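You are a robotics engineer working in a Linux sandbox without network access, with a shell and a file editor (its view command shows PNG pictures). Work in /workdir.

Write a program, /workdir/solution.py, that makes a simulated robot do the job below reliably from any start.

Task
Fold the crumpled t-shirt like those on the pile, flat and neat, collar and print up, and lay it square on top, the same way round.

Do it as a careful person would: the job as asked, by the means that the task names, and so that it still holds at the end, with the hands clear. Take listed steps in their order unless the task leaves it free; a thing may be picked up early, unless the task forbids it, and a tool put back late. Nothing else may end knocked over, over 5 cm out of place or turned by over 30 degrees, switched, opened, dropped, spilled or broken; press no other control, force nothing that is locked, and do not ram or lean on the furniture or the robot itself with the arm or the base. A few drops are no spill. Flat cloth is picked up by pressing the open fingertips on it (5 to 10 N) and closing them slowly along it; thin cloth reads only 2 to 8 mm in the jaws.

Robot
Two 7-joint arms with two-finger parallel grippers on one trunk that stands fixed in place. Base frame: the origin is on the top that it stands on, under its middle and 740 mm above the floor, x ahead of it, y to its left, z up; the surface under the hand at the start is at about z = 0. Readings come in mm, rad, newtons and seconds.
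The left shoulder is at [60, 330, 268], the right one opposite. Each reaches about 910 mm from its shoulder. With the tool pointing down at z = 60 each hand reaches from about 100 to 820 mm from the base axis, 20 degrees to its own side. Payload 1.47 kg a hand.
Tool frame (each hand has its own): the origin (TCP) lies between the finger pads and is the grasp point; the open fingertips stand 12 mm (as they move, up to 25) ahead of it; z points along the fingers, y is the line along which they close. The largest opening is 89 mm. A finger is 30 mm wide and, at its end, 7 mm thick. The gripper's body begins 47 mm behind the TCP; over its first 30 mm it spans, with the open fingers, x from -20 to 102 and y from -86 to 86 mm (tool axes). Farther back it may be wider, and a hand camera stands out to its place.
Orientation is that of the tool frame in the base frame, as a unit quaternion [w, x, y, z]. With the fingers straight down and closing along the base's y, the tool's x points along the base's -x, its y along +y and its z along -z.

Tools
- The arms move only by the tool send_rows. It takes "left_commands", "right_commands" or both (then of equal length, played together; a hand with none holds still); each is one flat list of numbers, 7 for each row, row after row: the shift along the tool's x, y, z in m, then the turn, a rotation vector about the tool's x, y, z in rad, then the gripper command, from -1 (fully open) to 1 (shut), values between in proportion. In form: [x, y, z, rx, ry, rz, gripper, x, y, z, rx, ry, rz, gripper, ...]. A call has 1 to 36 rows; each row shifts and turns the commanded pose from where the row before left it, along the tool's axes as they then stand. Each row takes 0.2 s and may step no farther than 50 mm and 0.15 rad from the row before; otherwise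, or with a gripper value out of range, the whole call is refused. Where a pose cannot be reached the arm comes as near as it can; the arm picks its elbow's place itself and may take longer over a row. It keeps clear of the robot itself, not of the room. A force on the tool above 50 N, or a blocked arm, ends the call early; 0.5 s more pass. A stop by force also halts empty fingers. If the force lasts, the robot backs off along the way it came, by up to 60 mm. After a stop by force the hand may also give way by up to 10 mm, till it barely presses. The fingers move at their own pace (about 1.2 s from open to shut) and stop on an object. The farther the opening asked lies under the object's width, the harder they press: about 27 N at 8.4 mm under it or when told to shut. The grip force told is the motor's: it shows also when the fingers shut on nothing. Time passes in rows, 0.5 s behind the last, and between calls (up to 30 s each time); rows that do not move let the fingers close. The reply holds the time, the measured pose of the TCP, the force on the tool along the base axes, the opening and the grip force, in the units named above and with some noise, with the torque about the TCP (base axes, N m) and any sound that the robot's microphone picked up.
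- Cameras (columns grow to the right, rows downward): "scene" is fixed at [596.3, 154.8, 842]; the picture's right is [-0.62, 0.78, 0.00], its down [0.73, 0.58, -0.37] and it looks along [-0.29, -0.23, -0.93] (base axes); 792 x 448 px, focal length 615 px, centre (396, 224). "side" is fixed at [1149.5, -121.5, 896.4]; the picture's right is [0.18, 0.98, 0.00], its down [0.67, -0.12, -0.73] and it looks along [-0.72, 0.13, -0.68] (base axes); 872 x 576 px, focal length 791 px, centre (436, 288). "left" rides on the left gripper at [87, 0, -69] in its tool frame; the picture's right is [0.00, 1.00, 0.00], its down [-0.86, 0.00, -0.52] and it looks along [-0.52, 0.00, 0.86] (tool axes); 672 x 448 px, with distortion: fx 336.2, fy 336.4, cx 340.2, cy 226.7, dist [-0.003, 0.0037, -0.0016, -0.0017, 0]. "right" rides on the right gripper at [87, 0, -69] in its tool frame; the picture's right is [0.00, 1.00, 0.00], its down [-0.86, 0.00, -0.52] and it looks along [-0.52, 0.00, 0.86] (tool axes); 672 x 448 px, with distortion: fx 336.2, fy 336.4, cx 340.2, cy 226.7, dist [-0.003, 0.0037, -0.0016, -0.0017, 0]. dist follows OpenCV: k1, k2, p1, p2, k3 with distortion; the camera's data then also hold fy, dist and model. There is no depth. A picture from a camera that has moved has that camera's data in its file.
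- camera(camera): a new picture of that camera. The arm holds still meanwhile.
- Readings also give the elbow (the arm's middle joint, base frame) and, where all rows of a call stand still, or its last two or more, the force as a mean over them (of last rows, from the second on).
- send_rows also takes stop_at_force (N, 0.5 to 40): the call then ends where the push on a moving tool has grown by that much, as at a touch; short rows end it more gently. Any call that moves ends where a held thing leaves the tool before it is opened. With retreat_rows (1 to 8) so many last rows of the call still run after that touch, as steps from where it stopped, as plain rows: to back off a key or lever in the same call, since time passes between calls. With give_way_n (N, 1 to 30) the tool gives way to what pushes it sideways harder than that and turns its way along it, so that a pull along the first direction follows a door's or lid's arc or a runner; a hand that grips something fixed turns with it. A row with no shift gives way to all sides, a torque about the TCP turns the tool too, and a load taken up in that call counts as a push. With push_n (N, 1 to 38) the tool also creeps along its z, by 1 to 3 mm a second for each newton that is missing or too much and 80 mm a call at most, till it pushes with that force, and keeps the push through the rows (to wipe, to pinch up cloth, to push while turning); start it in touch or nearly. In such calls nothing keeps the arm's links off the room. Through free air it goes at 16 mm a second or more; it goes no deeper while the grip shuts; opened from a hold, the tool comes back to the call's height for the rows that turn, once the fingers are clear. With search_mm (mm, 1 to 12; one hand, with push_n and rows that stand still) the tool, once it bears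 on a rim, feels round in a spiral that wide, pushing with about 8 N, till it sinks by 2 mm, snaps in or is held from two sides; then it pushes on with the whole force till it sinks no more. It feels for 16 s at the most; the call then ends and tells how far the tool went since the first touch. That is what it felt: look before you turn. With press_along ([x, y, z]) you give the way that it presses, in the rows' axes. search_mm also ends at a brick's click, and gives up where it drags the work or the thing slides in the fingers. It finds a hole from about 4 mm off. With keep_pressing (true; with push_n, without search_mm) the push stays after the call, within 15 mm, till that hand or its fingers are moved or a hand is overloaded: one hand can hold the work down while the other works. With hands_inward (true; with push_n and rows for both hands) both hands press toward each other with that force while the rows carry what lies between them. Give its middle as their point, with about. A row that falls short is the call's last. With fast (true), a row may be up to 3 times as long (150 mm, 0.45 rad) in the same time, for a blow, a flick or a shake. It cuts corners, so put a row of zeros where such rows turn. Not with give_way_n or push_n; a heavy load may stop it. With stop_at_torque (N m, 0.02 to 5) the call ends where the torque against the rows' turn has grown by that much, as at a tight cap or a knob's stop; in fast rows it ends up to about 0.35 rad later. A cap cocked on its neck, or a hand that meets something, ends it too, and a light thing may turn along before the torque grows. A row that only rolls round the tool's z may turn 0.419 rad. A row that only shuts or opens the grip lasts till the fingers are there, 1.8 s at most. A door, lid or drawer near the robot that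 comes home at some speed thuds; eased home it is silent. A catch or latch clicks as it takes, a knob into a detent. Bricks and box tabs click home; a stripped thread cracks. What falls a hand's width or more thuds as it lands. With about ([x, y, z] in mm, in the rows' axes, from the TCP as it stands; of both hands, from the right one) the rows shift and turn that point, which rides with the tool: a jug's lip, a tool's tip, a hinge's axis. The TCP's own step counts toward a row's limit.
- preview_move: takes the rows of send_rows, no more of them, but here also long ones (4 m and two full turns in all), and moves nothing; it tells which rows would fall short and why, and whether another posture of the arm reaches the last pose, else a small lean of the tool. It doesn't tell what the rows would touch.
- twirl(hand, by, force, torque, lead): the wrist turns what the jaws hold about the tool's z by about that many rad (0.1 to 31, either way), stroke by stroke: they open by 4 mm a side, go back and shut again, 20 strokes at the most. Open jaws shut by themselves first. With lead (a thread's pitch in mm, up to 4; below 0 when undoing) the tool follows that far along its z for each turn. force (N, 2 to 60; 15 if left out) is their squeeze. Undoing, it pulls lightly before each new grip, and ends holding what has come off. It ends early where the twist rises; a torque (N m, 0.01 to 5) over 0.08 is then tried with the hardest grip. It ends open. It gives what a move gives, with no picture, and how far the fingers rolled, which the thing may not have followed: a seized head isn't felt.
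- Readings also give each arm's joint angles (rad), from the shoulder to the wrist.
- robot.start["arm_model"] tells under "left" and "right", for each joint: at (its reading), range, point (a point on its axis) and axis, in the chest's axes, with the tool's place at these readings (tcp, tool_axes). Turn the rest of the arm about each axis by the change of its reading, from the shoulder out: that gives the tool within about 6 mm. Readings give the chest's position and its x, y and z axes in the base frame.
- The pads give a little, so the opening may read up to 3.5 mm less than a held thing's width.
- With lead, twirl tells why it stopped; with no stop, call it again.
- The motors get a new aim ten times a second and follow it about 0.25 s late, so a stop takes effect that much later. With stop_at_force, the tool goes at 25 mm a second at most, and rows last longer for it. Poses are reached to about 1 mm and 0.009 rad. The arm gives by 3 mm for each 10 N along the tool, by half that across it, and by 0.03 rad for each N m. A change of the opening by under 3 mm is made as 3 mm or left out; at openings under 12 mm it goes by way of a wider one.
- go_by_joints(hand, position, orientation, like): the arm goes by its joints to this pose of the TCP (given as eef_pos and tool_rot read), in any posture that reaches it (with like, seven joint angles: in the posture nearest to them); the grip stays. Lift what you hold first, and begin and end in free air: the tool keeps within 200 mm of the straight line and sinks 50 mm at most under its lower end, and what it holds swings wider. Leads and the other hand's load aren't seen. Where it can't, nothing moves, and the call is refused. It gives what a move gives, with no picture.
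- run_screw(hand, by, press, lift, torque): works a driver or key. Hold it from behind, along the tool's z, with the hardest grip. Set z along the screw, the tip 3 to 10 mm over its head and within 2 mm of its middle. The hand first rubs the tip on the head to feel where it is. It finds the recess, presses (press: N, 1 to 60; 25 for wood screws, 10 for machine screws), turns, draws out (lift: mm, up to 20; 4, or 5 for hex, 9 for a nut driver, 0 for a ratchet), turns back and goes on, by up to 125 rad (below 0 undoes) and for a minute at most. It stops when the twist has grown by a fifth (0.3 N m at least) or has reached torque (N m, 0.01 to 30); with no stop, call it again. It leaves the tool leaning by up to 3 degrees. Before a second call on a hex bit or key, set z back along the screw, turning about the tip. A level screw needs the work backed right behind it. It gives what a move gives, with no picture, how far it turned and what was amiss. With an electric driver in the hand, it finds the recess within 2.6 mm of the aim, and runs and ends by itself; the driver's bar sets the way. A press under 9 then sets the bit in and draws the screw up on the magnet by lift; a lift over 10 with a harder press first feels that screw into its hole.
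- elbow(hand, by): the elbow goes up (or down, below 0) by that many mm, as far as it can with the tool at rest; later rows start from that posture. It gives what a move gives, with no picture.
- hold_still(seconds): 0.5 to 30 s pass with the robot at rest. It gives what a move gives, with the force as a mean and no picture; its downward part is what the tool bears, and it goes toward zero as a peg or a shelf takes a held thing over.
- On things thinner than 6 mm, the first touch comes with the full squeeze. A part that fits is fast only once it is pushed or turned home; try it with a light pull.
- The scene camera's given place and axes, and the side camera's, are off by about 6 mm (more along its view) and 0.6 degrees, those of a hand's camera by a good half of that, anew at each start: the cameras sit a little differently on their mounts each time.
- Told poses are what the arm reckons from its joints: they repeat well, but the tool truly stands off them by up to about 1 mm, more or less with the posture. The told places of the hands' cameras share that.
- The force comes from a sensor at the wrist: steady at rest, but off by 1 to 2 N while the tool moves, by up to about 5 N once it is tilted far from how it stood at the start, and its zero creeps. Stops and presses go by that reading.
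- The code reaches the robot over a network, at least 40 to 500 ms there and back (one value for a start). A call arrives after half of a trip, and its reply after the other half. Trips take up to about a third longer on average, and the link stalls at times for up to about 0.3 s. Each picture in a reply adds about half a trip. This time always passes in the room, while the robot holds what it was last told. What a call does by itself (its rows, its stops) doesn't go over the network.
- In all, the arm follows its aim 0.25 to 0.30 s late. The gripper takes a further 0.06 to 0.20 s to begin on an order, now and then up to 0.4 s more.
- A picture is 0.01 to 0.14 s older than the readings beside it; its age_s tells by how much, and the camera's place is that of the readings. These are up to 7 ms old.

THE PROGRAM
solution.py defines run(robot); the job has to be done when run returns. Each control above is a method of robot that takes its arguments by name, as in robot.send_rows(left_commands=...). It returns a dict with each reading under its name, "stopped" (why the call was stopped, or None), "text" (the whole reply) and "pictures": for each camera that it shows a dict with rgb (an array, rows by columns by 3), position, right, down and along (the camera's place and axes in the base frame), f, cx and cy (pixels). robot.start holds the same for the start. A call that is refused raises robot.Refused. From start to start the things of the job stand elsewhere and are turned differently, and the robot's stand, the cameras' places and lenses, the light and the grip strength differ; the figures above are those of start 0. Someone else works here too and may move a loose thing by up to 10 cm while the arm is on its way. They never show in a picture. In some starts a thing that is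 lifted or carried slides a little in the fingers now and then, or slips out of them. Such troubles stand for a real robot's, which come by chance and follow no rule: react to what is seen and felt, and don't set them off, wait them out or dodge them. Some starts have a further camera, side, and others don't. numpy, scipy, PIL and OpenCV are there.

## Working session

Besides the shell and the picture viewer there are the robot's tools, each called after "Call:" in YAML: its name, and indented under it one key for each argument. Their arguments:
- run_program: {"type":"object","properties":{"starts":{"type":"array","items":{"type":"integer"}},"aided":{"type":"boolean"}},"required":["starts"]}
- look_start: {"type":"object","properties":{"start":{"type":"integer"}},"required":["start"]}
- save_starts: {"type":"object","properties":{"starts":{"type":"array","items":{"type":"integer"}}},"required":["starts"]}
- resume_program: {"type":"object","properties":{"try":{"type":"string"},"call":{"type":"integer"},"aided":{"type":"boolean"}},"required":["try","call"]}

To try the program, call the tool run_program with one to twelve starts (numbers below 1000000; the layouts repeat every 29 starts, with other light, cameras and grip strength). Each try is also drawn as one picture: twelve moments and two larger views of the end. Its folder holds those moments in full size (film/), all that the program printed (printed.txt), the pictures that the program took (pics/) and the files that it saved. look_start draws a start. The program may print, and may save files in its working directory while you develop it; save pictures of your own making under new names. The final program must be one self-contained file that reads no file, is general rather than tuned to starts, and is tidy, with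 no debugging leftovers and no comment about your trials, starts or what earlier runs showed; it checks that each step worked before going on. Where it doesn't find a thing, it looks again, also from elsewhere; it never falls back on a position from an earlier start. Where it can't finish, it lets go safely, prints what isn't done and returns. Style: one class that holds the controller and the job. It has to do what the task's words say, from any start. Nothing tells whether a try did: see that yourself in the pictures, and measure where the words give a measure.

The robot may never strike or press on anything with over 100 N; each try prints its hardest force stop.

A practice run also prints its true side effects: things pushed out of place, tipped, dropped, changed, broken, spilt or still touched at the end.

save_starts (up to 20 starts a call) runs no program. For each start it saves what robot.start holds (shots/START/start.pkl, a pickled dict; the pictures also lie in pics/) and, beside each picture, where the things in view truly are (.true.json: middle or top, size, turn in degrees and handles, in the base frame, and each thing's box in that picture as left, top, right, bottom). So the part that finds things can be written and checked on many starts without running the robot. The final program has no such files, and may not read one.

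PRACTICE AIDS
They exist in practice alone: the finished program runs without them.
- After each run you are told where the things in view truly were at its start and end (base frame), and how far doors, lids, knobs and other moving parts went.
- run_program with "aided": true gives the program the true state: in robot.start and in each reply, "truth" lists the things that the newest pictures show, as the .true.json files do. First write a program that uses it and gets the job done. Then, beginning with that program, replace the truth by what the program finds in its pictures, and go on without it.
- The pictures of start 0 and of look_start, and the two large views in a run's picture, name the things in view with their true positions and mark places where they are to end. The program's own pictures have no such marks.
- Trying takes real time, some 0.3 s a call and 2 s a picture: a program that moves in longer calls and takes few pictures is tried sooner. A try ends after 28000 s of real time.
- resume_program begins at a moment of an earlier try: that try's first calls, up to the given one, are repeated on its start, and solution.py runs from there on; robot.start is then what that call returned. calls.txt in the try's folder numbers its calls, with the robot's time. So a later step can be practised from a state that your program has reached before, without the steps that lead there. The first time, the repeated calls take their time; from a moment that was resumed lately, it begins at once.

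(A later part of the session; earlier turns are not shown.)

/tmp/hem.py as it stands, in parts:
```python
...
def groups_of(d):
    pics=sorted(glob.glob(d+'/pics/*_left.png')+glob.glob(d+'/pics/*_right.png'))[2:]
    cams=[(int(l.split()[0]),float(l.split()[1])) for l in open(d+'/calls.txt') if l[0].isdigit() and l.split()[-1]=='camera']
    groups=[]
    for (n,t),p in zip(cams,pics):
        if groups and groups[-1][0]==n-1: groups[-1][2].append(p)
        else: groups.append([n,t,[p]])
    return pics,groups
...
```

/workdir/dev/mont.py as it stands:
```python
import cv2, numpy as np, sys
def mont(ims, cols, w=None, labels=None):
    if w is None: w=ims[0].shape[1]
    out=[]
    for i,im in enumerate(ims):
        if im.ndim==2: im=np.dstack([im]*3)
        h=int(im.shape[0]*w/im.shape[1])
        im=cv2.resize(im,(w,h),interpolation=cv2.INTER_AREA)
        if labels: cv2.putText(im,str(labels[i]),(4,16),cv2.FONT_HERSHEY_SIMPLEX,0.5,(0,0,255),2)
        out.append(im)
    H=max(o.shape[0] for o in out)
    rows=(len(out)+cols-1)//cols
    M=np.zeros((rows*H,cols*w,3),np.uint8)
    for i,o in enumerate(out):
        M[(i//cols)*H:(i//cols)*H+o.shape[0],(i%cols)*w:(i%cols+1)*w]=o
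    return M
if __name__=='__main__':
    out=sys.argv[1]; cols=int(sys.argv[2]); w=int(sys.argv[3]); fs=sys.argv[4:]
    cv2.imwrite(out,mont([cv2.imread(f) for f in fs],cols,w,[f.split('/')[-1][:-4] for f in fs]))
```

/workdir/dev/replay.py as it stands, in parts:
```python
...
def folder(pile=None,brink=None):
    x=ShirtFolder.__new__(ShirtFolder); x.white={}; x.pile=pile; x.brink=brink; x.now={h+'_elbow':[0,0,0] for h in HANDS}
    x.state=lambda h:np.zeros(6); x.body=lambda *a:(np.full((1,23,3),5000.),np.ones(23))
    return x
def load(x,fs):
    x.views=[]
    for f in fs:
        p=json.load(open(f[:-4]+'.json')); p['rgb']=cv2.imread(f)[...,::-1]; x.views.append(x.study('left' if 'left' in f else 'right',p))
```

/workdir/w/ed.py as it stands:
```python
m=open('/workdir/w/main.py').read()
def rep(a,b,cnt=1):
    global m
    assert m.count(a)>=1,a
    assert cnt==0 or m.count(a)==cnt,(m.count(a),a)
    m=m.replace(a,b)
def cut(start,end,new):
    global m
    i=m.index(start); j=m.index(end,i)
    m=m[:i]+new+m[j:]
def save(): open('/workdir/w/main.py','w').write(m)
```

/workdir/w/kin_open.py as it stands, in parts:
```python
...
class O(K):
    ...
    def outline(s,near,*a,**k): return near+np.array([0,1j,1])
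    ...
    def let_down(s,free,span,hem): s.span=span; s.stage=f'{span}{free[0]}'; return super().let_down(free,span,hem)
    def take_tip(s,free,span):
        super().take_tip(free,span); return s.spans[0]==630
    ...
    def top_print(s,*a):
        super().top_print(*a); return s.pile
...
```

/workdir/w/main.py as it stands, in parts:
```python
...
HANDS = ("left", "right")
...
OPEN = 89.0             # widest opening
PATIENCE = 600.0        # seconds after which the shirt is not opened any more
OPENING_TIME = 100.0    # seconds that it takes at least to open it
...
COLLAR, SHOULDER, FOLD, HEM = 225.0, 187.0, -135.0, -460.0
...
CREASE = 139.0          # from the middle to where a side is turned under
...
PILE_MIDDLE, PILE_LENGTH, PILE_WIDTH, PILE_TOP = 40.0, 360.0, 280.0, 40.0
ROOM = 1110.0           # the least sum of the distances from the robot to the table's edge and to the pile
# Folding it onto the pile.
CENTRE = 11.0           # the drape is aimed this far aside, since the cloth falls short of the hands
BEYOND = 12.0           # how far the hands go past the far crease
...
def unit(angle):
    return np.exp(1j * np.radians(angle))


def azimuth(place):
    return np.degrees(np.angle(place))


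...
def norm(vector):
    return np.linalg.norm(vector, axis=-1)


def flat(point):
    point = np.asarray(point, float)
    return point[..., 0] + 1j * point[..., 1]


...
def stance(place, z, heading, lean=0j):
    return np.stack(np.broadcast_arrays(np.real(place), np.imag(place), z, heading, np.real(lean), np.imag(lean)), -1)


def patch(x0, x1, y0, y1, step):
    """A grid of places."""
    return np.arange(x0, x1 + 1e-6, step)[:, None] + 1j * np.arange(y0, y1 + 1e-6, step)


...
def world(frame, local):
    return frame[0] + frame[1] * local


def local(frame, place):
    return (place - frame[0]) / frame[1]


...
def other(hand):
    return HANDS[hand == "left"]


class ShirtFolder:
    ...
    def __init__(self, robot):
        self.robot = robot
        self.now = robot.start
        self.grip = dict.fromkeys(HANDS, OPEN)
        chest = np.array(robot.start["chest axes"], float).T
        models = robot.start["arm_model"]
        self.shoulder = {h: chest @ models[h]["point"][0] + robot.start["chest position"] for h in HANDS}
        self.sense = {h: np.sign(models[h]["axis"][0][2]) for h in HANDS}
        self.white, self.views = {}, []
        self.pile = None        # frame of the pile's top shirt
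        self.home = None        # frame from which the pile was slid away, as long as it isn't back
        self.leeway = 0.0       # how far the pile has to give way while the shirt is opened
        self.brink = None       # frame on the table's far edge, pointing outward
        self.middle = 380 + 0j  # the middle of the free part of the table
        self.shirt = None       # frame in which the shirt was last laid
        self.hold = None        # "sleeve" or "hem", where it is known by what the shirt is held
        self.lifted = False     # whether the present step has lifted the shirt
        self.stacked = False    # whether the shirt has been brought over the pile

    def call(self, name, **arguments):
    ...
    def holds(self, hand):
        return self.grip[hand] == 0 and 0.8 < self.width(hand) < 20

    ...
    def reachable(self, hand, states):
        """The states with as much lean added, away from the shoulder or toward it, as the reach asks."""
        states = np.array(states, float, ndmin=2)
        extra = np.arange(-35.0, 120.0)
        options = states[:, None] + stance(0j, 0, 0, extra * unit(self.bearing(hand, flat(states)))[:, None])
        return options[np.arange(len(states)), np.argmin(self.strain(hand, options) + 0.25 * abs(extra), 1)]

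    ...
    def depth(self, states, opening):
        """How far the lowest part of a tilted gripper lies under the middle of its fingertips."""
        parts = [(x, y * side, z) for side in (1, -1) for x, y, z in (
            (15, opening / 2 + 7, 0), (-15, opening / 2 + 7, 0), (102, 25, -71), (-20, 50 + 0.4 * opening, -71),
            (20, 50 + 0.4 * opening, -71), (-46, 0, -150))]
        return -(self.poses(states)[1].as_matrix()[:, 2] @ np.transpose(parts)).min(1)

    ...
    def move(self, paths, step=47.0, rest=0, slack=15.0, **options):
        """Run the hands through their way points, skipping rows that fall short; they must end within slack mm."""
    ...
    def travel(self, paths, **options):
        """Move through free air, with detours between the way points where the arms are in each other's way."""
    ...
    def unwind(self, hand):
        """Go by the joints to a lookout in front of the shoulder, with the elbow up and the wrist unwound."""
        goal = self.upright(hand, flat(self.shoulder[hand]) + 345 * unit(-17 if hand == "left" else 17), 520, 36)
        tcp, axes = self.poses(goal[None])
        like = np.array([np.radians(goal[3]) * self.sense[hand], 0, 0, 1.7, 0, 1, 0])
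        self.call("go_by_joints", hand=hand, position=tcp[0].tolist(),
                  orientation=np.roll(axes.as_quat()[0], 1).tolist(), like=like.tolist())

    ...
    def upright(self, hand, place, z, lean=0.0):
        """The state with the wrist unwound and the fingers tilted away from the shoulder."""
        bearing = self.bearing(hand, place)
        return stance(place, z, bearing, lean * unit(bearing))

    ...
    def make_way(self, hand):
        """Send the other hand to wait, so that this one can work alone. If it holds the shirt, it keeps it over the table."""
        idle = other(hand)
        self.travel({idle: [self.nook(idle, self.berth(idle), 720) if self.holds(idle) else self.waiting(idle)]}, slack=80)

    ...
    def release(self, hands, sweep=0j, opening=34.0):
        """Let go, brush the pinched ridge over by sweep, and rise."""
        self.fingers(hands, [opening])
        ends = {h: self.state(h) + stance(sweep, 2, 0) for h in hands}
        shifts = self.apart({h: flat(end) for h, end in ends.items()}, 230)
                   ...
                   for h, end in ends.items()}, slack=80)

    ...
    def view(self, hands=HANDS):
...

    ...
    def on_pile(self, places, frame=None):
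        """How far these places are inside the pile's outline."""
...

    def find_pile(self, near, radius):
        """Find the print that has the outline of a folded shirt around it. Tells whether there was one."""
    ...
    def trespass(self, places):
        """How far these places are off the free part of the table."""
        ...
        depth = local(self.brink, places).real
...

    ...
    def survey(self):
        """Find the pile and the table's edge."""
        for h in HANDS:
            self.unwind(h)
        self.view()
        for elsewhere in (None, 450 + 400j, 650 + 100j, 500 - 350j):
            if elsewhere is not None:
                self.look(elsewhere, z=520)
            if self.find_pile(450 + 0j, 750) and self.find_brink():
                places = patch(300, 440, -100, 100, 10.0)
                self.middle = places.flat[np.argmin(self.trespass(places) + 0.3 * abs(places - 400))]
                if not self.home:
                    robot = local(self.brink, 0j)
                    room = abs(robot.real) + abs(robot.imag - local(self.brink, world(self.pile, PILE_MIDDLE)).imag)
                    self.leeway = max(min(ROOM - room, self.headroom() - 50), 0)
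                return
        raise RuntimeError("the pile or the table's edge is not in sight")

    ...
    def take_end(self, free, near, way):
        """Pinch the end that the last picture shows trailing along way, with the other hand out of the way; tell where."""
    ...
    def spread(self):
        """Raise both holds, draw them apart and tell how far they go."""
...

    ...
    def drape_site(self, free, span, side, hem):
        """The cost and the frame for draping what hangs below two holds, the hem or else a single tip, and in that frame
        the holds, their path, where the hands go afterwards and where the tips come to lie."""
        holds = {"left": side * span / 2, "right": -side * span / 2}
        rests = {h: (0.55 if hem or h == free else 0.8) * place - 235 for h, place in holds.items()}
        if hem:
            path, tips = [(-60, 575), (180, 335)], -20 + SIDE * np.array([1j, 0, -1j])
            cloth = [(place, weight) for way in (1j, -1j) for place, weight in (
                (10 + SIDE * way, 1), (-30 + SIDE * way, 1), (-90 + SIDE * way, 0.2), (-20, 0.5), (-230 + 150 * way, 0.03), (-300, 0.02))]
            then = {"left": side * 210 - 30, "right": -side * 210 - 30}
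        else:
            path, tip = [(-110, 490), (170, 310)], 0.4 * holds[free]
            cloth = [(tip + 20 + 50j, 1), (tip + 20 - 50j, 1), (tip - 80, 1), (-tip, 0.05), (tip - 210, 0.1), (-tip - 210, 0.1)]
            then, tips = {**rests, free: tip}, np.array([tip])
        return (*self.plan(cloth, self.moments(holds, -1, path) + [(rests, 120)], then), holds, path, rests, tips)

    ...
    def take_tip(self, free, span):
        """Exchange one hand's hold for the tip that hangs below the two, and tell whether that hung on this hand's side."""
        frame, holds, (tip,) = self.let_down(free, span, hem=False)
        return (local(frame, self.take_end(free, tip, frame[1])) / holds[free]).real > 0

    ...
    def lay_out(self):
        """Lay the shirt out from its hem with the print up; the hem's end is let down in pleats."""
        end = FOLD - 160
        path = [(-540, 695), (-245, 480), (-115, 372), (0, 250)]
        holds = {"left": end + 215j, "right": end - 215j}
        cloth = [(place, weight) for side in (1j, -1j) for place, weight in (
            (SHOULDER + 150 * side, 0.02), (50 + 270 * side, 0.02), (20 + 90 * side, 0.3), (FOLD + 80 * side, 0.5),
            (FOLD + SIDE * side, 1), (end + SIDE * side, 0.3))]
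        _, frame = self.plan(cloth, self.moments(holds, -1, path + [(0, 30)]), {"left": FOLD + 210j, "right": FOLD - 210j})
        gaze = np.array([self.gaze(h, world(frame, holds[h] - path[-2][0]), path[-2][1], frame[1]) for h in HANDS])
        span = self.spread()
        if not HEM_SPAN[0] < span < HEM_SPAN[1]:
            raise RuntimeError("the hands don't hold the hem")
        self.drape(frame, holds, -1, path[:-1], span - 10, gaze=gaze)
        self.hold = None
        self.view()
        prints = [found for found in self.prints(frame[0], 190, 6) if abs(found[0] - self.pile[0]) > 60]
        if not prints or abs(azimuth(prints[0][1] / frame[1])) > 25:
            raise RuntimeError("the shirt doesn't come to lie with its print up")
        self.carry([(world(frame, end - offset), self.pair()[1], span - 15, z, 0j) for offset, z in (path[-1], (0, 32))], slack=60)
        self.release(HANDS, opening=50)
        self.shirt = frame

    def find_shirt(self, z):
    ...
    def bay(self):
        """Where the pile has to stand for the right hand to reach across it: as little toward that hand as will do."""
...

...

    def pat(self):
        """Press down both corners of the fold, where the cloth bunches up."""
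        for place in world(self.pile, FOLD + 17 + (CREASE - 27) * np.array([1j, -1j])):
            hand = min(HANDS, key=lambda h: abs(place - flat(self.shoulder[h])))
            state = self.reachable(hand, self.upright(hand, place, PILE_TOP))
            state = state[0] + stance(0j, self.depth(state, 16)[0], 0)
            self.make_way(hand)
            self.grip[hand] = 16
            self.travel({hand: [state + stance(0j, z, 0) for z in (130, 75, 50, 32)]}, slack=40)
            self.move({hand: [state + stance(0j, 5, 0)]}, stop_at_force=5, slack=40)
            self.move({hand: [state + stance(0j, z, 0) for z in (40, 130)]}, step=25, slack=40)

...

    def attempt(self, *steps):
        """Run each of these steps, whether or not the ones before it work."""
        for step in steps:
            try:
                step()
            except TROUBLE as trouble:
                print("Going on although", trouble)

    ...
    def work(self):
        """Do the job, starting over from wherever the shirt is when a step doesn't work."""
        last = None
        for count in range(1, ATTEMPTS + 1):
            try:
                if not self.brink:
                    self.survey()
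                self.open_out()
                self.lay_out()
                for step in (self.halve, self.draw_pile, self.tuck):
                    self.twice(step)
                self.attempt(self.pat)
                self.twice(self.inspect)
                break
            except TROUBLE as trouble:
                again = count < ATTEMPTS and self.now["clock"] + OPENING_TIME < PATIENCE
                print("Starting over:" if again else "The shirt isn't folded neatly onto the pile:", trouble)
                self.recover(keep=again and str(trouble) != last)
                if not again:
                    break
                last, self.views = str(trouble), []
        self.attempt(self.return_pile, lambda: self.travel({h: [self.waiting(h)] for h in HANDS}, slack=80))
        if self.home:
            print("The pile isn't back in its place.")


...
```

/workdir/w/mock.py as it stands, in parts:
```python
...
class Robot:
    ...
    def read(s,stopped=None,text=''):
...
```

```bash
cd /workdir/w; cat > /tmp/p4.py <<'EOF'
exec(open('ed.py').read())
rep("CENTRE = 11.0 ","CENTRE = 14.0 ")
rep('''        self.hold = None        # "sleeve" or "hem", where it is known by what the shirt is held''',
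    '''        self.hold = None        # by what the shirt is held, where known: "sleeve", "hem", or "back" for the hem, print down''')
rep('''            path, tip = [(-110, 490), (170, 310)], 0.4 * holds[free]
            cloth = [(tip + 20 + 50j, 1), (tip + 20 - 50j, 1), (tip - 80, 1), (-tip, 0.05), (tip - 210, 0.1), (-tip - 210, 0.1)]
            then, tips = {**rests, free: tip}, np.array([tip])
''','''            path = [(-110, 490), (170, 310)]
            tips = 0.4 * holds[free] * np.array({"back": [-1], None: [1, -1]}.get(self.hold, [1]))
            cloth = [(tip + place, 1 / len(tips)) for tip in tips for place in (20 + 50j, 20 - 50j, -80)]
            cloth += [(-tips[0], 0.05), (tips[0] - 210, 0.1), (-tips[0] - 210, 0.1)]
            then = {**rests, free: tips.mean()}
''')
rep('''the holds, their path, where the hands go afterwards and where the tips come to lie."""''',
    '''the holds, their path, where the hands go afterwards and where the tips come to lie.

        A single tip hangs on the side of the hand that holds the hem."""''')
rep('''        frame, holds, (tip,) = self.let_down(free, span, hem=False)
        return (local(frame, self.take_end(free, tip, frame[1])) / holds[free]).real > 0''',
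'''        frame, holds, tips = self.let_down(free, span, hem=False)
        return (local(frame, self.take_end(free, tips.mean(), frame[1])) / holds[free]).real > 0''')
rep('''        self.hold = None
        self.view()
        prints = [found for found in self.prints(frame[0], 190, 6) if abs(found[0] - self.pile[0]) > 60]
''','''        self.view()
        prints = [found for found in self.prints(frame[0], 190, 6) if abs(found[0] - self.pile[0]) > 60]
        self.hold = "hem" if prints else "back"
''')
rep('''        self.release(HANDS, opening=50)
        self.shirt = frame
''','''        self.release(HANDS, opening=50)
        self.shirt, self.hold = frame, None
''')
cut('''    def pat(self):''','''    def attempt(self, *steps):''','''    def fingertips(self, place, z):
        """Get the nearest hand ready to touch a place with its fingers close together; tell the hand and its state there."""
        hand = min(HANDS, key=lambda h: abs(place - flat(self.shoulder[h])))
        state = self.reachable(hand, self.upright(hand, place, z))
        self.make_way(hand)
        self.grip[hand] = 16
        return hand, state[0] + stance(0j, self.depth(state, 16)[0], 0)

    def pat(self):
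        """Press down both corners of the fold, where the cloth bunches up."""
        for place in world(self.pile, FOLD + 17 + (CREASE - 27) * np.array([1j, -1j])):
            hand, state = self.fingertips(place, PILE_TOP)
            self.travel({hand: [state + stance(0j, z, 0) for z in (130, 75, 50, 32)]}, slack=40)
            self.move({hand: [state + stance(0j, 5, 0)]}, stop_at_force=5, slack=40)
            self.move({hand: [state + stance(0j, z, 0) for z in (40, 130)]}, step=25, slack=40)

    def check_stack(self):
        """Look down on the pile; tell the frame of the top print and the place where cloth reaches farthest past the edges."""
        frame = self.top_print(FOLD + 20 - 40j)
        if not frame:
            raise RuntimeError("the print doesn't show on top of the pile")
        points = self.outline(world(self.pile, PILE_MIDDLE), 330, height=0, floor=PILE_TOP + 28, pile=True)
        return frame, points[self.on_pile(points).argmin()]

    def trim(self):
        """Push in a corner that sticks out a little at a side of the pile."""
        corner = local(self.pile, self.check_stack()[1])
        if 14 < abs(corner.imag) - PILE_WIDTH / 2 < 36:
            out = self.pile[1] * 1j * np.sign(corner.imag)
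            place = world(self.pile, np.clip(corner.real, FOLD + 25, SHOULDER - 25)) + out * (PILE_WIDTH / 2 + 21)
            hand, end = self.fingertips(place, PILE_TOP - 8)
            end += stance(0.4 * out * max((flat(end[4:]) / out).real, 0), 0, 0)
            start = end + stance(50 * out, 0, 0)
            self.travel({hand: [start + stance(0j, z, 0) for z in (130, 60, 0)]}, slack=40)
            self.move({hand: [end]}, stop_at_force=8, slack=40)
            self.move({hand: [start + stance(0j, z, 0) for z in (0, 130)]}, step=25, slack=40)

    def inspect(self):
        """Compare the shirt on the pile with the pile's own top shirt."""
        frame, farthest = self.check_stack()
        offset, turn, beyond = local(self.pile, frame[0]), azimuth(frame[1] / self.pile[1]), -self.on_pile(farthest)
        print(f"The print lies {offset.real:.0f} mm along and {offset.imag:.0f} mm across from the pile's, turned by {turn:.0f} degrees; "
              f"the cloth reaches {beyond:.0f} mm past the pile's edges.")
        if abs(offset.real) > 30 or abs(offset.imag) > 25 or abs(turn) > 8 or beyond > 27:
            raise RuntimeError("the shirt doesn't lie square on the pile")

''')
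rep("self.attempt(self.pat)","self.attempt(self.pat, self.trim)")
save()
EOF
python3 /tmp/p4.py; cat kin_open.py; sed -n 1,200p mock.py | cut -c1-170 | head -120
```

```text
"""kinematics only: opening on all layouts"""
import sys,os,numpy as np
src=open('kin_test.py').read(); exec(src[:src.index("for n in map")])
class O(K):
    def plan(s,*a):
        c,f=ShirtFolder.plan(s,*a); s.costs.setdefault(s.stage,[]).append(round(c)); s.last=f; return c,f
    def take_lobe(s):
        h=s.first; s.make_way(h); s.pinch({h:complex(*s.robot.L['heap'])+100*unit(-135)},45); s.hold='sleeve'; return h
    def outline(s,near,*a,**k): return near+np.array([0,1j,1])
    def end(s,points,way,*a): return points[0]+(way*40 if s.stage.startswith('low') else 0)+s.rng.normal(0,25)+1j*s.rng.normal(0,35), azimuth(-way)+s.rng.normal(0,20)
    def stretch(s,limit,pull):
        span=s.spans.pop(0) if s.spans else 440; m,a,_=s.pair(); s.carry([(m,a,span,s.tip('left')[2],0j)],slack=80); return span
    def find_hem(s,frame,least): return frame if s.span==630 else None
    def let_down(s,free,span,hem): s.span=span; s.stage=f'{span}{free[0]}'; return super().let_down(free,span,hem)
    def take_tip(s,free,span):
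        super().take_tip(free,span); return s.spans[0]==630
    def take_lowest(s,h): s.stage='low'+h[0]; super().take_lowest(h)
    def take_corners(s,hem,order): s.pinch({h:world(hem,-32+212*side) for h,side in zip(order,(1j,-1j))},azimuth(hem[1])+90)
    def top_print(s,*a):
        super().top_print(*a); return s.pile
    def detour(s,a,b):
        w=super().detour(a,b); s.det+=max(map(len,w.values()))>1; return w
for n in map(int,sys.argv[1:]):
  for first,spans in (('right',[712,630]),('left',[712,630])):
    n_=n; r=Robot(n); x=O(r); L=r.L; x.gaps={}; x.shorts=[]; x.costs={}; x.first=first; x.spans=list(spans); x.rng=np.random.default_rng(n); x.det=0
    d=unit(L['yaw']+90); x.pile=(complex(*L['pile'])-41*d,d); v=complex(*r.v); x.brink=(v*L['edge'],v)
    pl=patch(300,440,-100,100,10.0); x.middle=pl.flat[np.argmin(x.trespass(pl)+0.3*abs(pl-400))]
    ro=local(x.brink,0j); x.leeway=max(ROOM-abs(ro.real)-abs(ro.imag-local(x.brink,world(x.pile,40)).imag),0)
    for h in HANDS: x.unwind(h)
    err=''
    try:
        x.stage='first'; x.open_out(); t=r.t
        for st in ('lay_out','halve','draw_pile','tuck','return_pile') if os.environ.get('ALL') and spans==[712,630] and first=='right' else (): x.stage=st; x.stretch=lambda *a:K.stretch(x,*a); getattr(x,st)()
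    except RuntimeError as e: err=f'FAILED {x.stage} {e}'
    print(n,first[0],round(x.leeway),'t',round(r.t),'det',x.det,'gap',min(x.gaps.values()),{k:min(c) for k,c in x.costs.items()},err,x.shorts[:2],flush=True)
"""Kinematic robot + single-layer PBD cloth, for logic tests only."""
import sys, os, json, pickle, numpy as np, cv2
from scipy.spatial.transform import Rotation as Rot
exec(open('/workdir/dev/kin.py').read())
H=('left','right')
os.environ['MOCK']='1'
OUT=np.array([(238,0),(238,400),(288,380),(365,510),(200,625),(143,647),(72,685),(0,665)],float)
def inside(poly,P): return np.array([cv2.pointPolygonTest(poly.astype(np.float32),(float(p[0]),float(p[1])),True) for p in P])
class Cloth:
    def __init__(s,c,rng):
        poly=np.vstack([OUT,(OUT*[-1,1])[-2::-1]]); s.poly=poly
        xs=np.r_[-365,-322,-280,np.linspace(-238,238,15),280,322,365]; ys=np.linspace(0,685,20); s.xs,s.ys=xs,ys
        G=np.stack(np.meshgrid(xs,ys,indexing='ij'),-1); d=inside(poly,G.reshape(-1,2)).reshape(G.shape[:2]); ok=d>-14
        idx=-np.ones(ok.shape,int); idx[ok]=np.arange(ok.sum()); s.uv=G[ok]; s.idx=idx
        s.groups=[]
        for (di,dj,k) in ((1,0,1),(0,1,1),(1,1,.5),(1,-1,.5),(2,0,.03),(0,2,.03)):
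            E={}
            for i in range(len(xs)):
                for j in range(len(ys)):
                    a,b=i+di,j+dj
                    if 0<=a<len(xs) and 0<=b<len(ys) and ok[i,j] and ok[a,b]: E.setdefault(((i//max(di,1)) if di else (j//dj))%2,[]).append((idx[i,j],idx[a,b]))
            for e in E.values():
                e=np.array(e); s.groups.append((e[:,0],e[:,1],np.linalg.norm(s.uv[e[:,0]]-s.uv[e[:,1]],axis=1),k))
        T=[]
        for i in range(len(xs)-1):
            for j in range(len(ys)-1):
                q=[v for v in (idx[i,j],idx[i+1,j],idx[i+1,j+1],idx[i,j+1]) if v>=0]
                if len(q)>=3: T.append(q[:3])
                if len(q)==4: T.append([q[0],q[2],q[3]])
        s.T=np.array(T)
        u=s.uv-[0,320]; a=rng.uniform(0,6.28); R=np.array([[np.cos(a),-np.sin(a)],[np.sin(a),np.cos(a)]])
        tri=lambda x,p: np.abs((x+p/2)%(2*p)-p)-p/2
        f=np.c_[tri(u[:,0]+rng.uniform(-80,80),170),tri(u[:,1]+rng.uniform(-80,80),190)]
        s.x=np.c_[f@R.T+c,2+rng.uniform(0.3,1,len(u))*np.maximum(0,100-0.8*np.linalg.norm(f,axis=1))]; s.v=s.x*0; s.pins={}; s.quiet=99
        near=lambda p:int(np.argmin(np.linalg.norm(s.uv-p,axis=1)))
        s.marks=[near(p) for p in ((238,0),(-238,0),(-365,510),(365,510),(0,665))]
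    def at(s,u,v):
        i=np.searchsorted(s.xs,u)-1; j=np.searchsorted(s.ys,v)-1; a=(u-s.xs[i])/(s.xs[i+1]-s.xs[i]); b=(v-s.ys[j])/(s.ys[j+1]-s.ys[j]); X=lambda p,q:s.x[s.idx[i+p,j+q]]
        return (1-a)*(1-b)*X(0,0)+a*(1-b)*X(1,0)+(1-a)*b*X(0,1)+a*b*X(1,1)
    def step(s,dt,tips,floor):
        if not s.pins and s.quiet>12: return
        x0=s.x.copy(); s.v[:,2]-=9810*dt*0.35; s.v*=0.85; x=s.x+s.v*dt
        f=floor(x0); f=np.where(x0[:,2]<f-45,-1e4,f)
        for it in range(5):
            for h,(ii,off,geo) in s.pins.items():
                d=x-tips[h]; n=np.linalg.norm(d,axis=1)+1e-9; x=tips[h]+d*np.minimum(1,geo/n)[:,None]
            for a,b,l,k in s.groups:
                d=x[b]-x[a]; n=np.sqrt((d*d).sum(1))+1e-9; c=d*(k*0.5*(1-l/n))[:,None]; x[a]+=c; x[b]-=c
                for h,(ii,off,geo) in s.pins.items(): x[ii]=tips[h]+off
            pen=f+2-x[:,2]; m=pen>0; x[m,2]=f[m]+2
            t=x[m,:2]-x0[m,:2]; n=np.linalg.norm(t,axis=1)+1e-9; x[m,:2]-=t*np.minimum(1,1.5*np.minimum(pen[m],3)/n)[:,None]
        s.v=(x-x0)/dt; s.x=x; s.quiet=0 if s.pins else s.quiet+1
class Refused(Exception): pass
class Robot:
    Refused=Refused
    def __init__(s,n,seed=0):
        st=pickle.load(open(f'/workdir/shots/{n}/start.pkl','rb')); s.st=st; s.L=json.load(open('/workdir/dev/layouts.json'))[str(n%29)]
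        s.arm={h:Arm(st,h) for h in H}; s.q={h:np.array(st[h+'_joint angles']) for h in H}; s.w={h:89. for h in H}; s.t=0; s.n=0; s.short=[]
        s.cloth=Cloth(np.array(s.L['heap']),np.random.default_rng(seed+n))
        a=np.radians(90 if s.L['ang']==0 else 45 if s.L['ang']==45 else 0); s.u=np.array([np.cos(a),np.sin(a)]); s.v=np.array([s.u[1],-s.u[0]])
        a=np.radians(s.L['yaw']); s.pu=np.array([np.cos(a),np.sin(a)]); s.pv=np.array([s.pu[1],-s.pu[0]]); s.pc=np.array(s.L['pile'],float)
        s.start=dict(st); s.start.update(s.read()); pass
        s.start['pictures']={c:s.render(c) for c in st['pictures']}
    def floor(s,x):
        d=x[:,:2]-s.pc; m=np.minimum(143-np.abs(d@s.pu),186-np.abs(d@s.pv))
        return np.where(x[:,:2]@s.v>s.L['edge'],-740,np.clip(m+20,0,20)*2)
    def pose(s,h): x,X,_,_=s.arm[h].fk(s.q[h]); return x,Rot.from_matrix(X)
    def tip(s,h): x,R=s.pose(h); return x+R.apply([0,0,24])
    def tension(s):
        p=s.cloth.pins
        if len(p)<2: return 0
        return max(0,np.linalg.norm(s.tip('left')-s.tip('right'))-np.linalg.norm(s.cloth.uv[p['left'][0][0]]-s.cloth.uv[p['right'][0][0]])+5)*0.15
    def read(s,stopped=None,text=''):
        r=dict(stopped=stopped,text=text,clock=round(s.t,1),pictures={})
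        for h in H:
            x,R=s.pose(h); q=R.as_quat(); d=s.tip(H[h=='left'])-s.tip(h)
            r.update({h+'_eef_pos':x.round(1).tolist(),h+'_tool_rot':[q[3],*q[:3]],h+'_ft_force':(s.tension()*d/np.linalg.norm(d)).round(1).tolist(),h+'_width':3. if h in
        return r
    def truth(s):
        x=s.cloth.x[s.cloth.marks]
        return [dict(name='blue work t-shirt',centre=s.cloth.x.mean(0).tolist(),own_corners=x[:4].tolist(),neck=x[4].tolist(),lies_open=0),dict(name='folded blue t-shirt'
    def advance(s,old,n=5):
        new={h:s.tip(h) for h in H}
        for k in range(1,n+1): s.cloth.step(0.04,{h:old[h]+(new[h]-old[h])*k/n for h in H},s.floor)
        s.t+=0.04*n
    def setgrip(s,h,g):
        w=44.5*(1-g); c=s.cloth
        if w<1 and s.w[h]>=1:
            t=s.tip(h); d=np.linalg.norm(c.x-t,axis=1); ii=np.argsort(d); ii=ii[d[ii]<max(d.min()+4,22)]
            if getattr(s,'single',True):
                k=ii[np.argmax(np.linalg.norm(c.uv[ii]-[0,330],axis=1))]; ii=np.r_[k,ii[(np.linalg.norm(c.uv[ii]-c.uv[k],axis=1)<45)&(ii!=k)]]
            if d.min()<34: c.pins[h]=(ii,(c.x[ii]-t)*0.8,np.min([np.linalg.norm(c.uv-c.uv[i],axis=1) for i in ii],0)+d[ii].max()); c.quiet=0
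        if w>8: c.pins.pop(h,None)
        s.w[h]=w
    def send_rows(s,left_commands=None,right_commands=None,stop_at_force=None,push_n=None,fast=False,dry=False,**kw):
        C={h:np.array(c).reshape(-1,7) for h,c in zip(H,(left_commands,right_commands)) if c is not None}; N={len(c) for c in C.values()}; m=3 if fast else 1
        if len(N)!=1 or not 1<=max(N)<=36: raise Refused('rows %s'%N)
        for c in C.values():
            if not dry and (np.linalg.norm(c[:,:3],axis=1).max()>0.05*m or np.linalg.norm(c[:,3:6],axis=1).max()>0.15*m) or np.abs(c[:,6]).max()>1 or not np.isfinite(c).a
        if stop_at_force:
            C={h:np.repeat(c*([.2]*6+[1]),5,0) for h,c in C.items()}; N={5*max(N)}
        P={h:s.pose(h) for h in C}; text=''; stopped=None; T0=s.tension(); q0=dict(s.q)
        if push_n:
            for h in C:
                t=s.tip(h); P[h]=(P[h][0]+[0,0,max(s.floor(t[None])[0]+3-t[2],-60)],P[h][1])
        for k in range(max(N)):
            old={h:s.tip(h) for h in H}
            for h,c in C.items():
                x,R=P[h]; P[h]=(x+R.apply(c[k,:3]*1000),R*Rot.from_rotvec(c[k,3:6]))
                s.q[h],e=s.arm[h].ik(*P[h],s.q[h]+0.2*(s.arm[h].seed(P[h][0])-s.q[h])*[1,0,1,0,0,0,0],iters=30,margin=0.0)
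                if e>0.02: text+=f'{h} hand out of reach row {k} {e:.2f} {s.q[h].round(2)}\n'
                if dry: continue
                s.setgrip(h,c[k,6]); t=s.tip(h)
                d=t[:2]-s.pc; a,b=d@s.pu,d@s.pv
                if t[2]<25 and h=='left' and s.w[h] in (89.,) + tuple(w for w in [s.w[h]] if 15<w<17) and abs(b)<100 and 100<abs(a)<158: s.pc=s.pc+s.pu*(a-np.sign(a)*158)
                if t[2]+12*(s.w[h]>80)<s.floor(t[None])[0]-6: stopped='force'; text+='hit'
            if text and not dry: s.short.append(text)
            if dry:
                if text: break
                continue
```

```bash
cd /workdir/w; python3 - <<'EOF'
s=open('kin_open.py').read()
head=s[:s.index("for n in map(int,sys.argv[1:]):\n  for first")]
open('kin_new.py','w').write(head+'''
class P(O):
    def take_lobe(s): h=O.take_lobe(s); s.hold=s.h0; return h
    def let_down(s,free,span,hem):
        out=O.let_down(s,free,span,hem); s.tips=out[2]; return out
    def take_end(s,free,near,way):
        return O.take_end(s,free,s.tips[s.pick] if s.stage.startswith('712') else near,way)
    def check_stack(s): return s.top_print(FOLD+20-40j), world(s.pile,s.corner)
def fresh(n):
    r=Robot(n); x=P(r); L=r.L; x.gaps={}; x.shorts=[]; x.costs={}; x.rng=np.random.default_rng(n); x.det=0
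    d=unit(L['yaw']+90); x.pile=(complex(*L['pile'])-41*d,d); v=complex(*r.v); x.brink=(v*L['edge'],v)
    pl=patch(300,440,-100,100,10.0); x.middle=pl.flat[np.argmin(x.trespass(pl)+0.3*abs(pl-400))]
    ro=local(x.brink,0j); x.leeway=max(ROOM-abs(ro.real)-abs(ro.imag-local(x.brink,world(x.pile,40)).imag),0)
    x.stage='first'
    for h in HANDS: x.unwind(h)
    return r,x
for n in map(int,sys.argv[1:]):
    out=[]
    for h0,holder,pick in (('back','left',0),(None,'left',1),(None,'right',1),(None,'right',0)):
        r,x=fresh(n); x.pile=(world(x.pile,-1j*x.leeway),x.pile[1]); r.pc=np.array([world(x.pile,41).real,world(x.pile,41).imag]); x.pick=pick; x.hold=h0; x.spans=[712,630]
        try:
            x.travel({h:[x.upright(h,x.middle+s,560)] for h,s in zip(HANDS,(280j,-280j))},slack=60)
            x.holds=lambda h:x.grip[h]==0; x.grip=dict.fromkeys(HANDS,0); span=x.spread(); x.take_tip(other(holder),span); x.stage='spread'; x.spread(); err=''
        except RuntimeError as e: err=' FAILED '+str(e)
        out.append(f"{h0}/{holder[0]}{pick} c{min(x.costs.get('712'+other(holder)[0],[-1]))} g{min(x.gaps.values())}{err}")
    r,x=fresh(n); x.pile=x.bay(); r.pc=np.array([world(x.pile,41).real,world(x.pile,41).imag]); x.stacked=True
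    for c in (FOLD+12-161j,FOLD+12+161j,SHOULDER-161j,SHOULDER+161j):
        x.corner=c; x.stage='trim'; log=[]; mv=x.move
        def move(paths,**k):
            mv(paths,**k)
            if 'stop_at_force' in k: h=list(paths)[0]; st=x.state(h); log.append(f"{h[0]} {np.round(local(x.pile,flat(st)))} z{st[2]:.0f} lean{norm(st[4:]):.0f}")
        x.move=move
        try: x.trim(); out.append(log[0])
        except RuntimeError as e: out.append('FAILED '+str(e))
        del x.move
    print(n,' | '.join(out),'g',min(x.gaps.values()),len(x.shorts),flush=True)
''')
EOF
time (seq 0 28 | OMP_NUM_THREADS=1 OPENBLAS_NUM_THREADS=1 timeout 280 xargs -P 2 -n 5 python3 kin_new.py | sort -s -n) 2>&1 | cut -c1-250
```

```text
0 back/l0 c0 g118 | None/l1 c0 g103 | None/r1 c0 g106 | None/r0 c0 g255 | l (-110-161j) z32 lean0 | l (-110+161j) z32 lean0 | l (162-161j) z32 lean0 | l (162+161j) z32 lean0 g 287 0
1 back/l0 c3 g101 | None/l1 c15 g84 | None/r1 c6 g101 | None/r0 c6 g212 | l (-110-161j) z32 lean0 | l (-110+161j) z32 lean0 | l (162-161j) z32 lean0 | l (162+167j) z37 lean16 g 369 0
2 back/l0 c0 g136 | None/l1 c0 g123 | None/r1 c1 g125 | None/r0 c1 g241 | l (-110-163j) z36 lean14 | r (-110+161j) z32 lean0 | l (162-161j) z32 lean0 | l (162+161j) z32 lean0 g 345 0
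3 back/l0 c1 g108 | None/l1 c0 g158 | None/r1 c1 g41 | None/r0 c1 g240 | l (-110-164j) z36 lean10 | l (-110+161j) z32 lean0 | l (162-161j) z32 lean0 | l (162+161j) z32 lean0 g 366 0
4 back/l0 c2 g101 | None/l1 c2 g94 | None/r1 c5 g88 | None/r0 c5 g183 | l (-110-161j) z32 lean0 | l (-110+161j) z32 lean0 | l (162-161j) z32 lean0 | l (162+161j) z32 lean0 g 331 0
5 back/l0 c1 g89 | None/l1 c11 g140 | None/r1 c6 g99 | None/r0 c6 g279 | l (-110-164j) z36 lean11 | l (-110+161j) z32 lean0 | l (162-161j) z32 lean0 | l (162+161j) z32 lean0 g 310 0
6 back/l0 c4 g70 | None/l1 c4 g42 | None/r1 c16 g170 | None/r0 c16 g271 | l (-110-162j) z34 lean5 | l (-110+161j) z32 lean0 | l (162-161j) z32 lean0 | l (162+161j) z32 lean0 g 339 0
7 back/l0 c4 g128 | None/l1 c6 g127 | None/r1 c5 g71 | None/r0 c5 g204 | l (-110-161j) z32 lean0 | l (-110+161j) z32 lean0 | l (162-161j) z32 lean0 | l (162+162j) z33 lean5 g 352 0
8 back/l0 c1 g75 | None/l1 c3 g133 | None/r1 c3 g80 | None/r0 c3 g262 | l (-110-165j) z37 lean14 | l (-110+161j) z32 lean0 | l (162-161j) z32 lean0 | l (162+161j) z32 lean0 g 338 0
9 back/l0 c1 g90 | None/l1 c0 g93 | None/r1 c1 g110 | None/r0 c1 g278 | l (-110-163j) z36 lean15 | r (-110+161j) z32 lean0 | l (162-161j) z32 lean0 | l (162+161j) z32 lean0 g 330 0
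10 back/l0 c3 g128 | None/l1 c14 g92 | None/r1 c15 g64 | None/r0 c15 g192 | l (-110-161j) z32 lean0 | l (-110+161j) z32 lean0 | l (162-161j) z32 lean0 | l (162+161j) z32 lean0 g 321 0
11 back/l0 c1 g99 | None/l1 c1 g52 | None/r1 c1 g102 | None/r0 c1 g217 | l (-110-161j) z32 lean0 | l (-110+161j) z32 lean0 | l (162-161j) z32 lean0 | l (162+161j) z32 lean0 g 329 0
12 back/l0 c1 g110 | None/l1 c4 g87 | None/r1 c3 g94 | None/r0 c3 g214 | l (-110-161j) z32 lean0 | l (-110+161j) z32 lean0 | l (162-161j) z32 lean0 | l (162+162j) z35 lean12 g 363 0
13 back/l0 c0 g175 | None/l1 c0 g164 | None/r1 c0 g40 | None/r0 c0 g227 | l (-110-161j) z32 lean0 | l (-110+161j) z32 lean0 | l (162-161j) z32 lean0 | l (162+161j) z36 lean14 g 346 0
14 back/l0 c0 g102 | None/l1 c0 g132 | None/r1 c1 g124 | None/r0 c1 g283 | l (-110-163j) z35 lean10 | l (-110+161j) z32 lean0 | l (162-161j) z32 lean0 | l (162+161j) z32 lean0 g 315 0
15 back/l0 c1 g126 | None/l1 c0 g100 | None/r1 c2 g115 | None/r0 c2 g241 | l (-110-162j) z34 lean5 | l (-110+161j) z32 lean0 | l (162-161j) z32 lean0 | l (162+161j) z32 lean0 g 332 0
16 back/l0 c1 g114 | None/l1 c0 g82 | None/r1 c1 g80 | None/r0 c1 g214 | l (-110-164j) z36 lean12 | r (-110+161j) z32 lean0 | l (162-161j) z32 lean0 | l (162+161j) z32 lean0 g 369 0
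17 back/l0 c0 g89 | None/l1 c0 g89 | None/r1 c0 g94 | None/r0 c0 g233 | l (-110-161j) z32 lean0 | l (-110+161j) z32 lean0 | l (162-161j) z32 lean0 | l (162+161j) z32 lean0 g 286 0
18 back/l0 c1 g153 | None/l1 c1 g133 | None/r1 c1 g76 | None/r0 c1 g245 | r (-110-166j) z38 lean14 | r (-110+161j) z32 lean0 | r (162-167j) z38 lean17 | r (162+161j) z32 lean0 g 369 0
19 back/l0 c4 g95 | None/l1 c9 g68 | None/r1 c22 g147 | None/r0 c22 g193 | l (-110-161j) z32 lean0 | l (-110+161j) z32 lean0 | l (162-161j) z32 lean0 | l (162+163j) z36 lean14 g 329 0
20 back/l0 c4 g109 | None/l1 c6 g87 | None/r1 c5 g84 | None/r0 c5 g207 | l (-110-161j) z32 lean0 | l (-110+161j) z32 lean0 | l (162-161j) z32 lean0 | l (162+163j) z37 lean19 g 316 0
21 back/l0 c1 g68 | None/l1 c3 g64 | None/r1 c3 g175 | None/r0 c3 g228 | l (-110-163j) z36 lean12 | r (-110+161j) z32 lean0 | l (162-161j) z32 lean0 | l (162+161j) z32 lean0 g 355 0
22 back/l0 c1 g148 | None/l1 c1 g74 | None/r1 c3 g30 | None/r0 c3 g199 | l (-110-161j) z33 lean1 | l (-110+161j) z32 lean0 | l (162-161j) z32 lean0 | l (162+161j) z32 lean0 g 314 0
23 back/l0 c0 g114 | None/l1 c0 g102 | None/r1 c0 g111 | None/r0 c0 g254 | l (-110-161j) z32 lean0 | l (-110+161j) z32 lean0 | l (162-161j) z32 lean0 | l (162+161j) z32 lean0 g 327 0
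24 back/l0 c1 g99 | None/l1 c2 g93 | None/r1 c2 g157 | None/r0 c2 g232 | l (-110-165j) z37 lean16 | r (-110+161j) z32 lean0 | l (162-161j) z32 lean0 | l (162+161j) z32 lean0 g 369 0
25 back/l0 c0 g122 | None/l1 c0 g104 | None/r1 c0 g107 | None/r0 c0 g250 | l (-110-161j) z32 lean0 | l (-110+161j) z32 lean0 | l (162-161j) z32 lean0 | l (162+161j) z32 lean0 g 312 0
26 back/l0 c0 g197 | None/l1 c0 g186 | None/r1 c0 g55 | None/r0 c0 g244 | l (-110-161j) z32 lean0 | l (-110+161j) z32 lean0 | l (162-161j) z32 lean1 | l (162+161j) z33 lean4 g 330 0
27 back/l0 c1 g126 | None/l1 c0 g67 | None/r1 c1 g120 | None/r0 c1 g273 | l (-110-163j) z36 lean14 | r (-110+161j) z32 lean0 | l (162-161j) z32 lean0 | l (162+161j) z32 lean0 g 289 0
28 back/l0 c0 g56 | None/l1 c0 g127 | None/r1 c1 g126 | None/r0 c1 g300 | l (-110-163j) z35 lean8 | l (-110+161j) z32 lean0 | l (162-161j) z32 lean0 | l (162+161j) z32 lean0 g 327 0
real	2m14.343s
user	3m53.691s
sys	0m21.079s
```

```bash
cd /workdir/w; sed -i 's/^PATIENCE = 600.0 /PATIENCE = 500.0 /' main.py; cp main.py main_v11.py; cp main.py ../solution.py; (echo 13; echo 4) | OMP_NUM_THREADS=1 OPENBLAS_NUM_THREADS=1 timeout 150 xargs -P 2 -I{} sh -c 'python3 mock.py ../solution.py {} 2>&1 | tr "\n" " " | cut -c1-900; echo'; diff main_v10.py main.py | head -60; cmp main.py ../solution.py && echo same
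```

```text
Going on although the print doesn't show on top of the pile Trying again: the print doesn't show on top of the pile Starting over: the print doesn't show on top of the pile The shirt isn't folded neatly onto the pile: the shirt doesn't come to lie with its print up == 13 t=533 u -706..-204 v -82..396 short [] 

Going on although the print doesn't show on top of the pile Trying again: the print doesn't show on top of the pile Starting over: the print doesn't show on top of the pile The print lies 16 mm along and -50 mm across from the pile's, turned by -7 degrees; the cloth reaches 62 mm past the pile's edges. Trying again: the shirt doesn't lie square on the pile The print lies 16 mm along and -50 mm across from the pile's, turned by -7 degrees; the cloth reaches 64 mm past the pile's edges. The shirt isn't folded neatly onto the pile: the shirt doesn't lie square on the pile Going on although the pile doesn't slide to its place The pile isn't back in its place. == 4 t=660 u -281..31 v -162..266 short [] 

20c20
< PATIENCE = 600.0        # seconds after which the shirt is not opened any more
---
> PATIENCE = 500.0        # seconds after which the shirt is not opened any more
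39c39
< CENTRE = 11.0           # the drape is aimed this far aside, since the cloth falls short of the hands
---
> CENTRE = 14.0           # the drape is aimed this far aside, since the cloth falls short of the hands
118c118
<         self.hold = None        # "sleeve" or "hem", where it is known by what the shirt is held
---
>         self.hold = None        # by what the shirt is held, where known: "sleeve", "hem", or "back" for the hem, print down
885c885,887
<         the holds, their path, where the hands go afterwards and where the tips come to lie."""
---
>         the holds, their path, where the hands go afterwards and where the tips come to lie.
> 
>         A single tip hangs on the side of the hand that holds the hem."""
894,896c896,900
<             path, tip = [(-110, 490), (170, 310)], 0.4 * holds[free]
<             cloth = [(tip + 20 + 50j, 1), (tip + 20 - 50j, 1), (tip - 80, 1), (-tip, 0.05), (tip - 210, 0.1), (-tip - 210, 0.1)]
<             then, tips = {**rests, free: tip}, np.array([tip])
---
>             path = [(-110, 490), (170, 310)]
>             tips = 0.4 * holds[free] * np.array({"back": [-1], None: [1, -1]}.get(self.hold, [1]))
>             cloth = [(tip + place, 1 / len(tips)) for tip in tips for place in (20 + 50j, 20 - 50j, -80)]
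>             cloth += [(-tips[0], 0.05), (tips[0] - 210, 0.1), (-tips[0] - 210, 0.1)]
>             then = {**rests, free: tips.mean()}
917,918c921,922
<         frame, holds, (tip,) = self.let_down(free, span, hem=False)
<         return (local(frame, self.take_end(free, tip, frame[1])) / holds[free]).real > 0
---
>         frame, holds, tips = self.let_down(free, span, hem=False)
>         return (local(frame, self.take_end(free, tips.mean(), frame[1])) / holds[free]).real > 0
1001d1004
<         self.hold = None
1003a1007
>         self.hold = "hem" if prints else "back"
1008c1012
<         self.shirt = frame
---
>         self.shirt, self.hold = frame, None
1158a1163,1170
>     def fingertips(self, place, z):
>         """Get the nearest hand ready to touch a place with its fingers close together; tell the hand and its state there."""
>         hand = min(HANDS, key=lambda h: abs(place - flat(self.shoulder[h])))
>         state = self.reachable(hand, self.upright(hand, place, z))
>         self.make_way(hand)
>         self.grip[hand] = 16
>         return hand, state[0] + stance(0j, self.depth(state, 16)[0], 0)
> 
1162,1166c1174
<             hand = min(HANDS, key=lambda h: abs(place - flat(self.shoulder[h])))
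<             state = self.reachable(hand, self.upright(hand, place, PILE_TOP))
<             state = state[0] + stance(0j, self.depth(state, 16)[0], 0)
<             self.make_way(hand)
<             self.grip[hand] = 16
---
>             hand, state = self.fingertips(place, PILE_TOP)
1171,1172c1179,1180
same
```

```bash
cd /workdir; cat > /tmp/ck.py <<'EOF'
import sys; sys.path.insert(0,'/tmp')
from hem import *
for s in (100,101,102,103,104,106,107,108,109,110,111):
    d=f'runs/025_start{s}'; pics,g=groups_of(d); x=folder(); load(x,pics[:2]); k=max(i for i,q in enumerate(g) if len(q[2])==2)
    load(x,g[k][2])
    if not x.find_pile(550+250j,500): load(x,g[k-1][2]); x.find_pile(550+250j,500)
    load(x,g[k+1][2]); x.top_print=lambda *a:next(iter(x.prints(x.pile[0],130,PILE_TOP+25)),None)
    c=local(x.pile,x.check_stack()[1]); print(s,np.round(c),'trim' if 14<abs(c.imag)-140<36 else '',end=' '); x.inspect()
EOF
python3 /tmp/ck.py
```

```text
100 (125-145j)  The print lies 4 mm along and -5 mm across from the pile's, turned by -0 degrees; the cloth reaches 5 mm past the pile's edges.
101 (-143-97j)  The print lies 10 mm along and 3 mm across from the pile's, turned by -0 degrees; the cloth reaches 3 mm past the pile's edges.
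102 (-151-80j)  The print lies 6 mm along and 6 mm across from the pile's, turned by 4 degrees; the cloth reaches 11 mm past the pile's edges.
103 (-81-148j)  The print lies 17 mm along and 15 mm across from the pile's, turned by -1 degrees; the cloth reaches 8 mm past the pile's edges.
104 (9-144j)  The print lies 8 mm along and -2 mm across from the pile's, turned by 1 degrees; the cloth reaches 4 mm past the pile's edges.
106 (-35-143j)  The print lies 8 mm along and -1 mm across from the pile's, turned by -0 degrees; the cloth reaches 3 mm past the pile's edges.
107 (-151-66j)  The print lies 1 mm along and 5 mm across from the pile's, turned by 1 degrees; the cloth reaches 11 mm past the pile's edges.
108 (-119-161j) trim The print lies 8 mm along and -2 mm across from the pile's, turned by -0 degrees; the cloth reaches 21 mm past the pile's edges.
109 (-34-144j)  The print lies 13 mm along and 3 mm across from the pile's, turned by 2 degrees; the cloth reaches 4 mm past the pile's edges.
110 (6-146j)  The print lies 11 mm along and 5 mm across from the pile's, turned by 2 degrees; the cloth reaches 6 mm past the pile's edges.
111 (-13-148j)  The print lies 1 mm along and -7 mm across from the pile's, turned by -1 degrees; the cloth reaches 8 mm past the pile's edges.
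```

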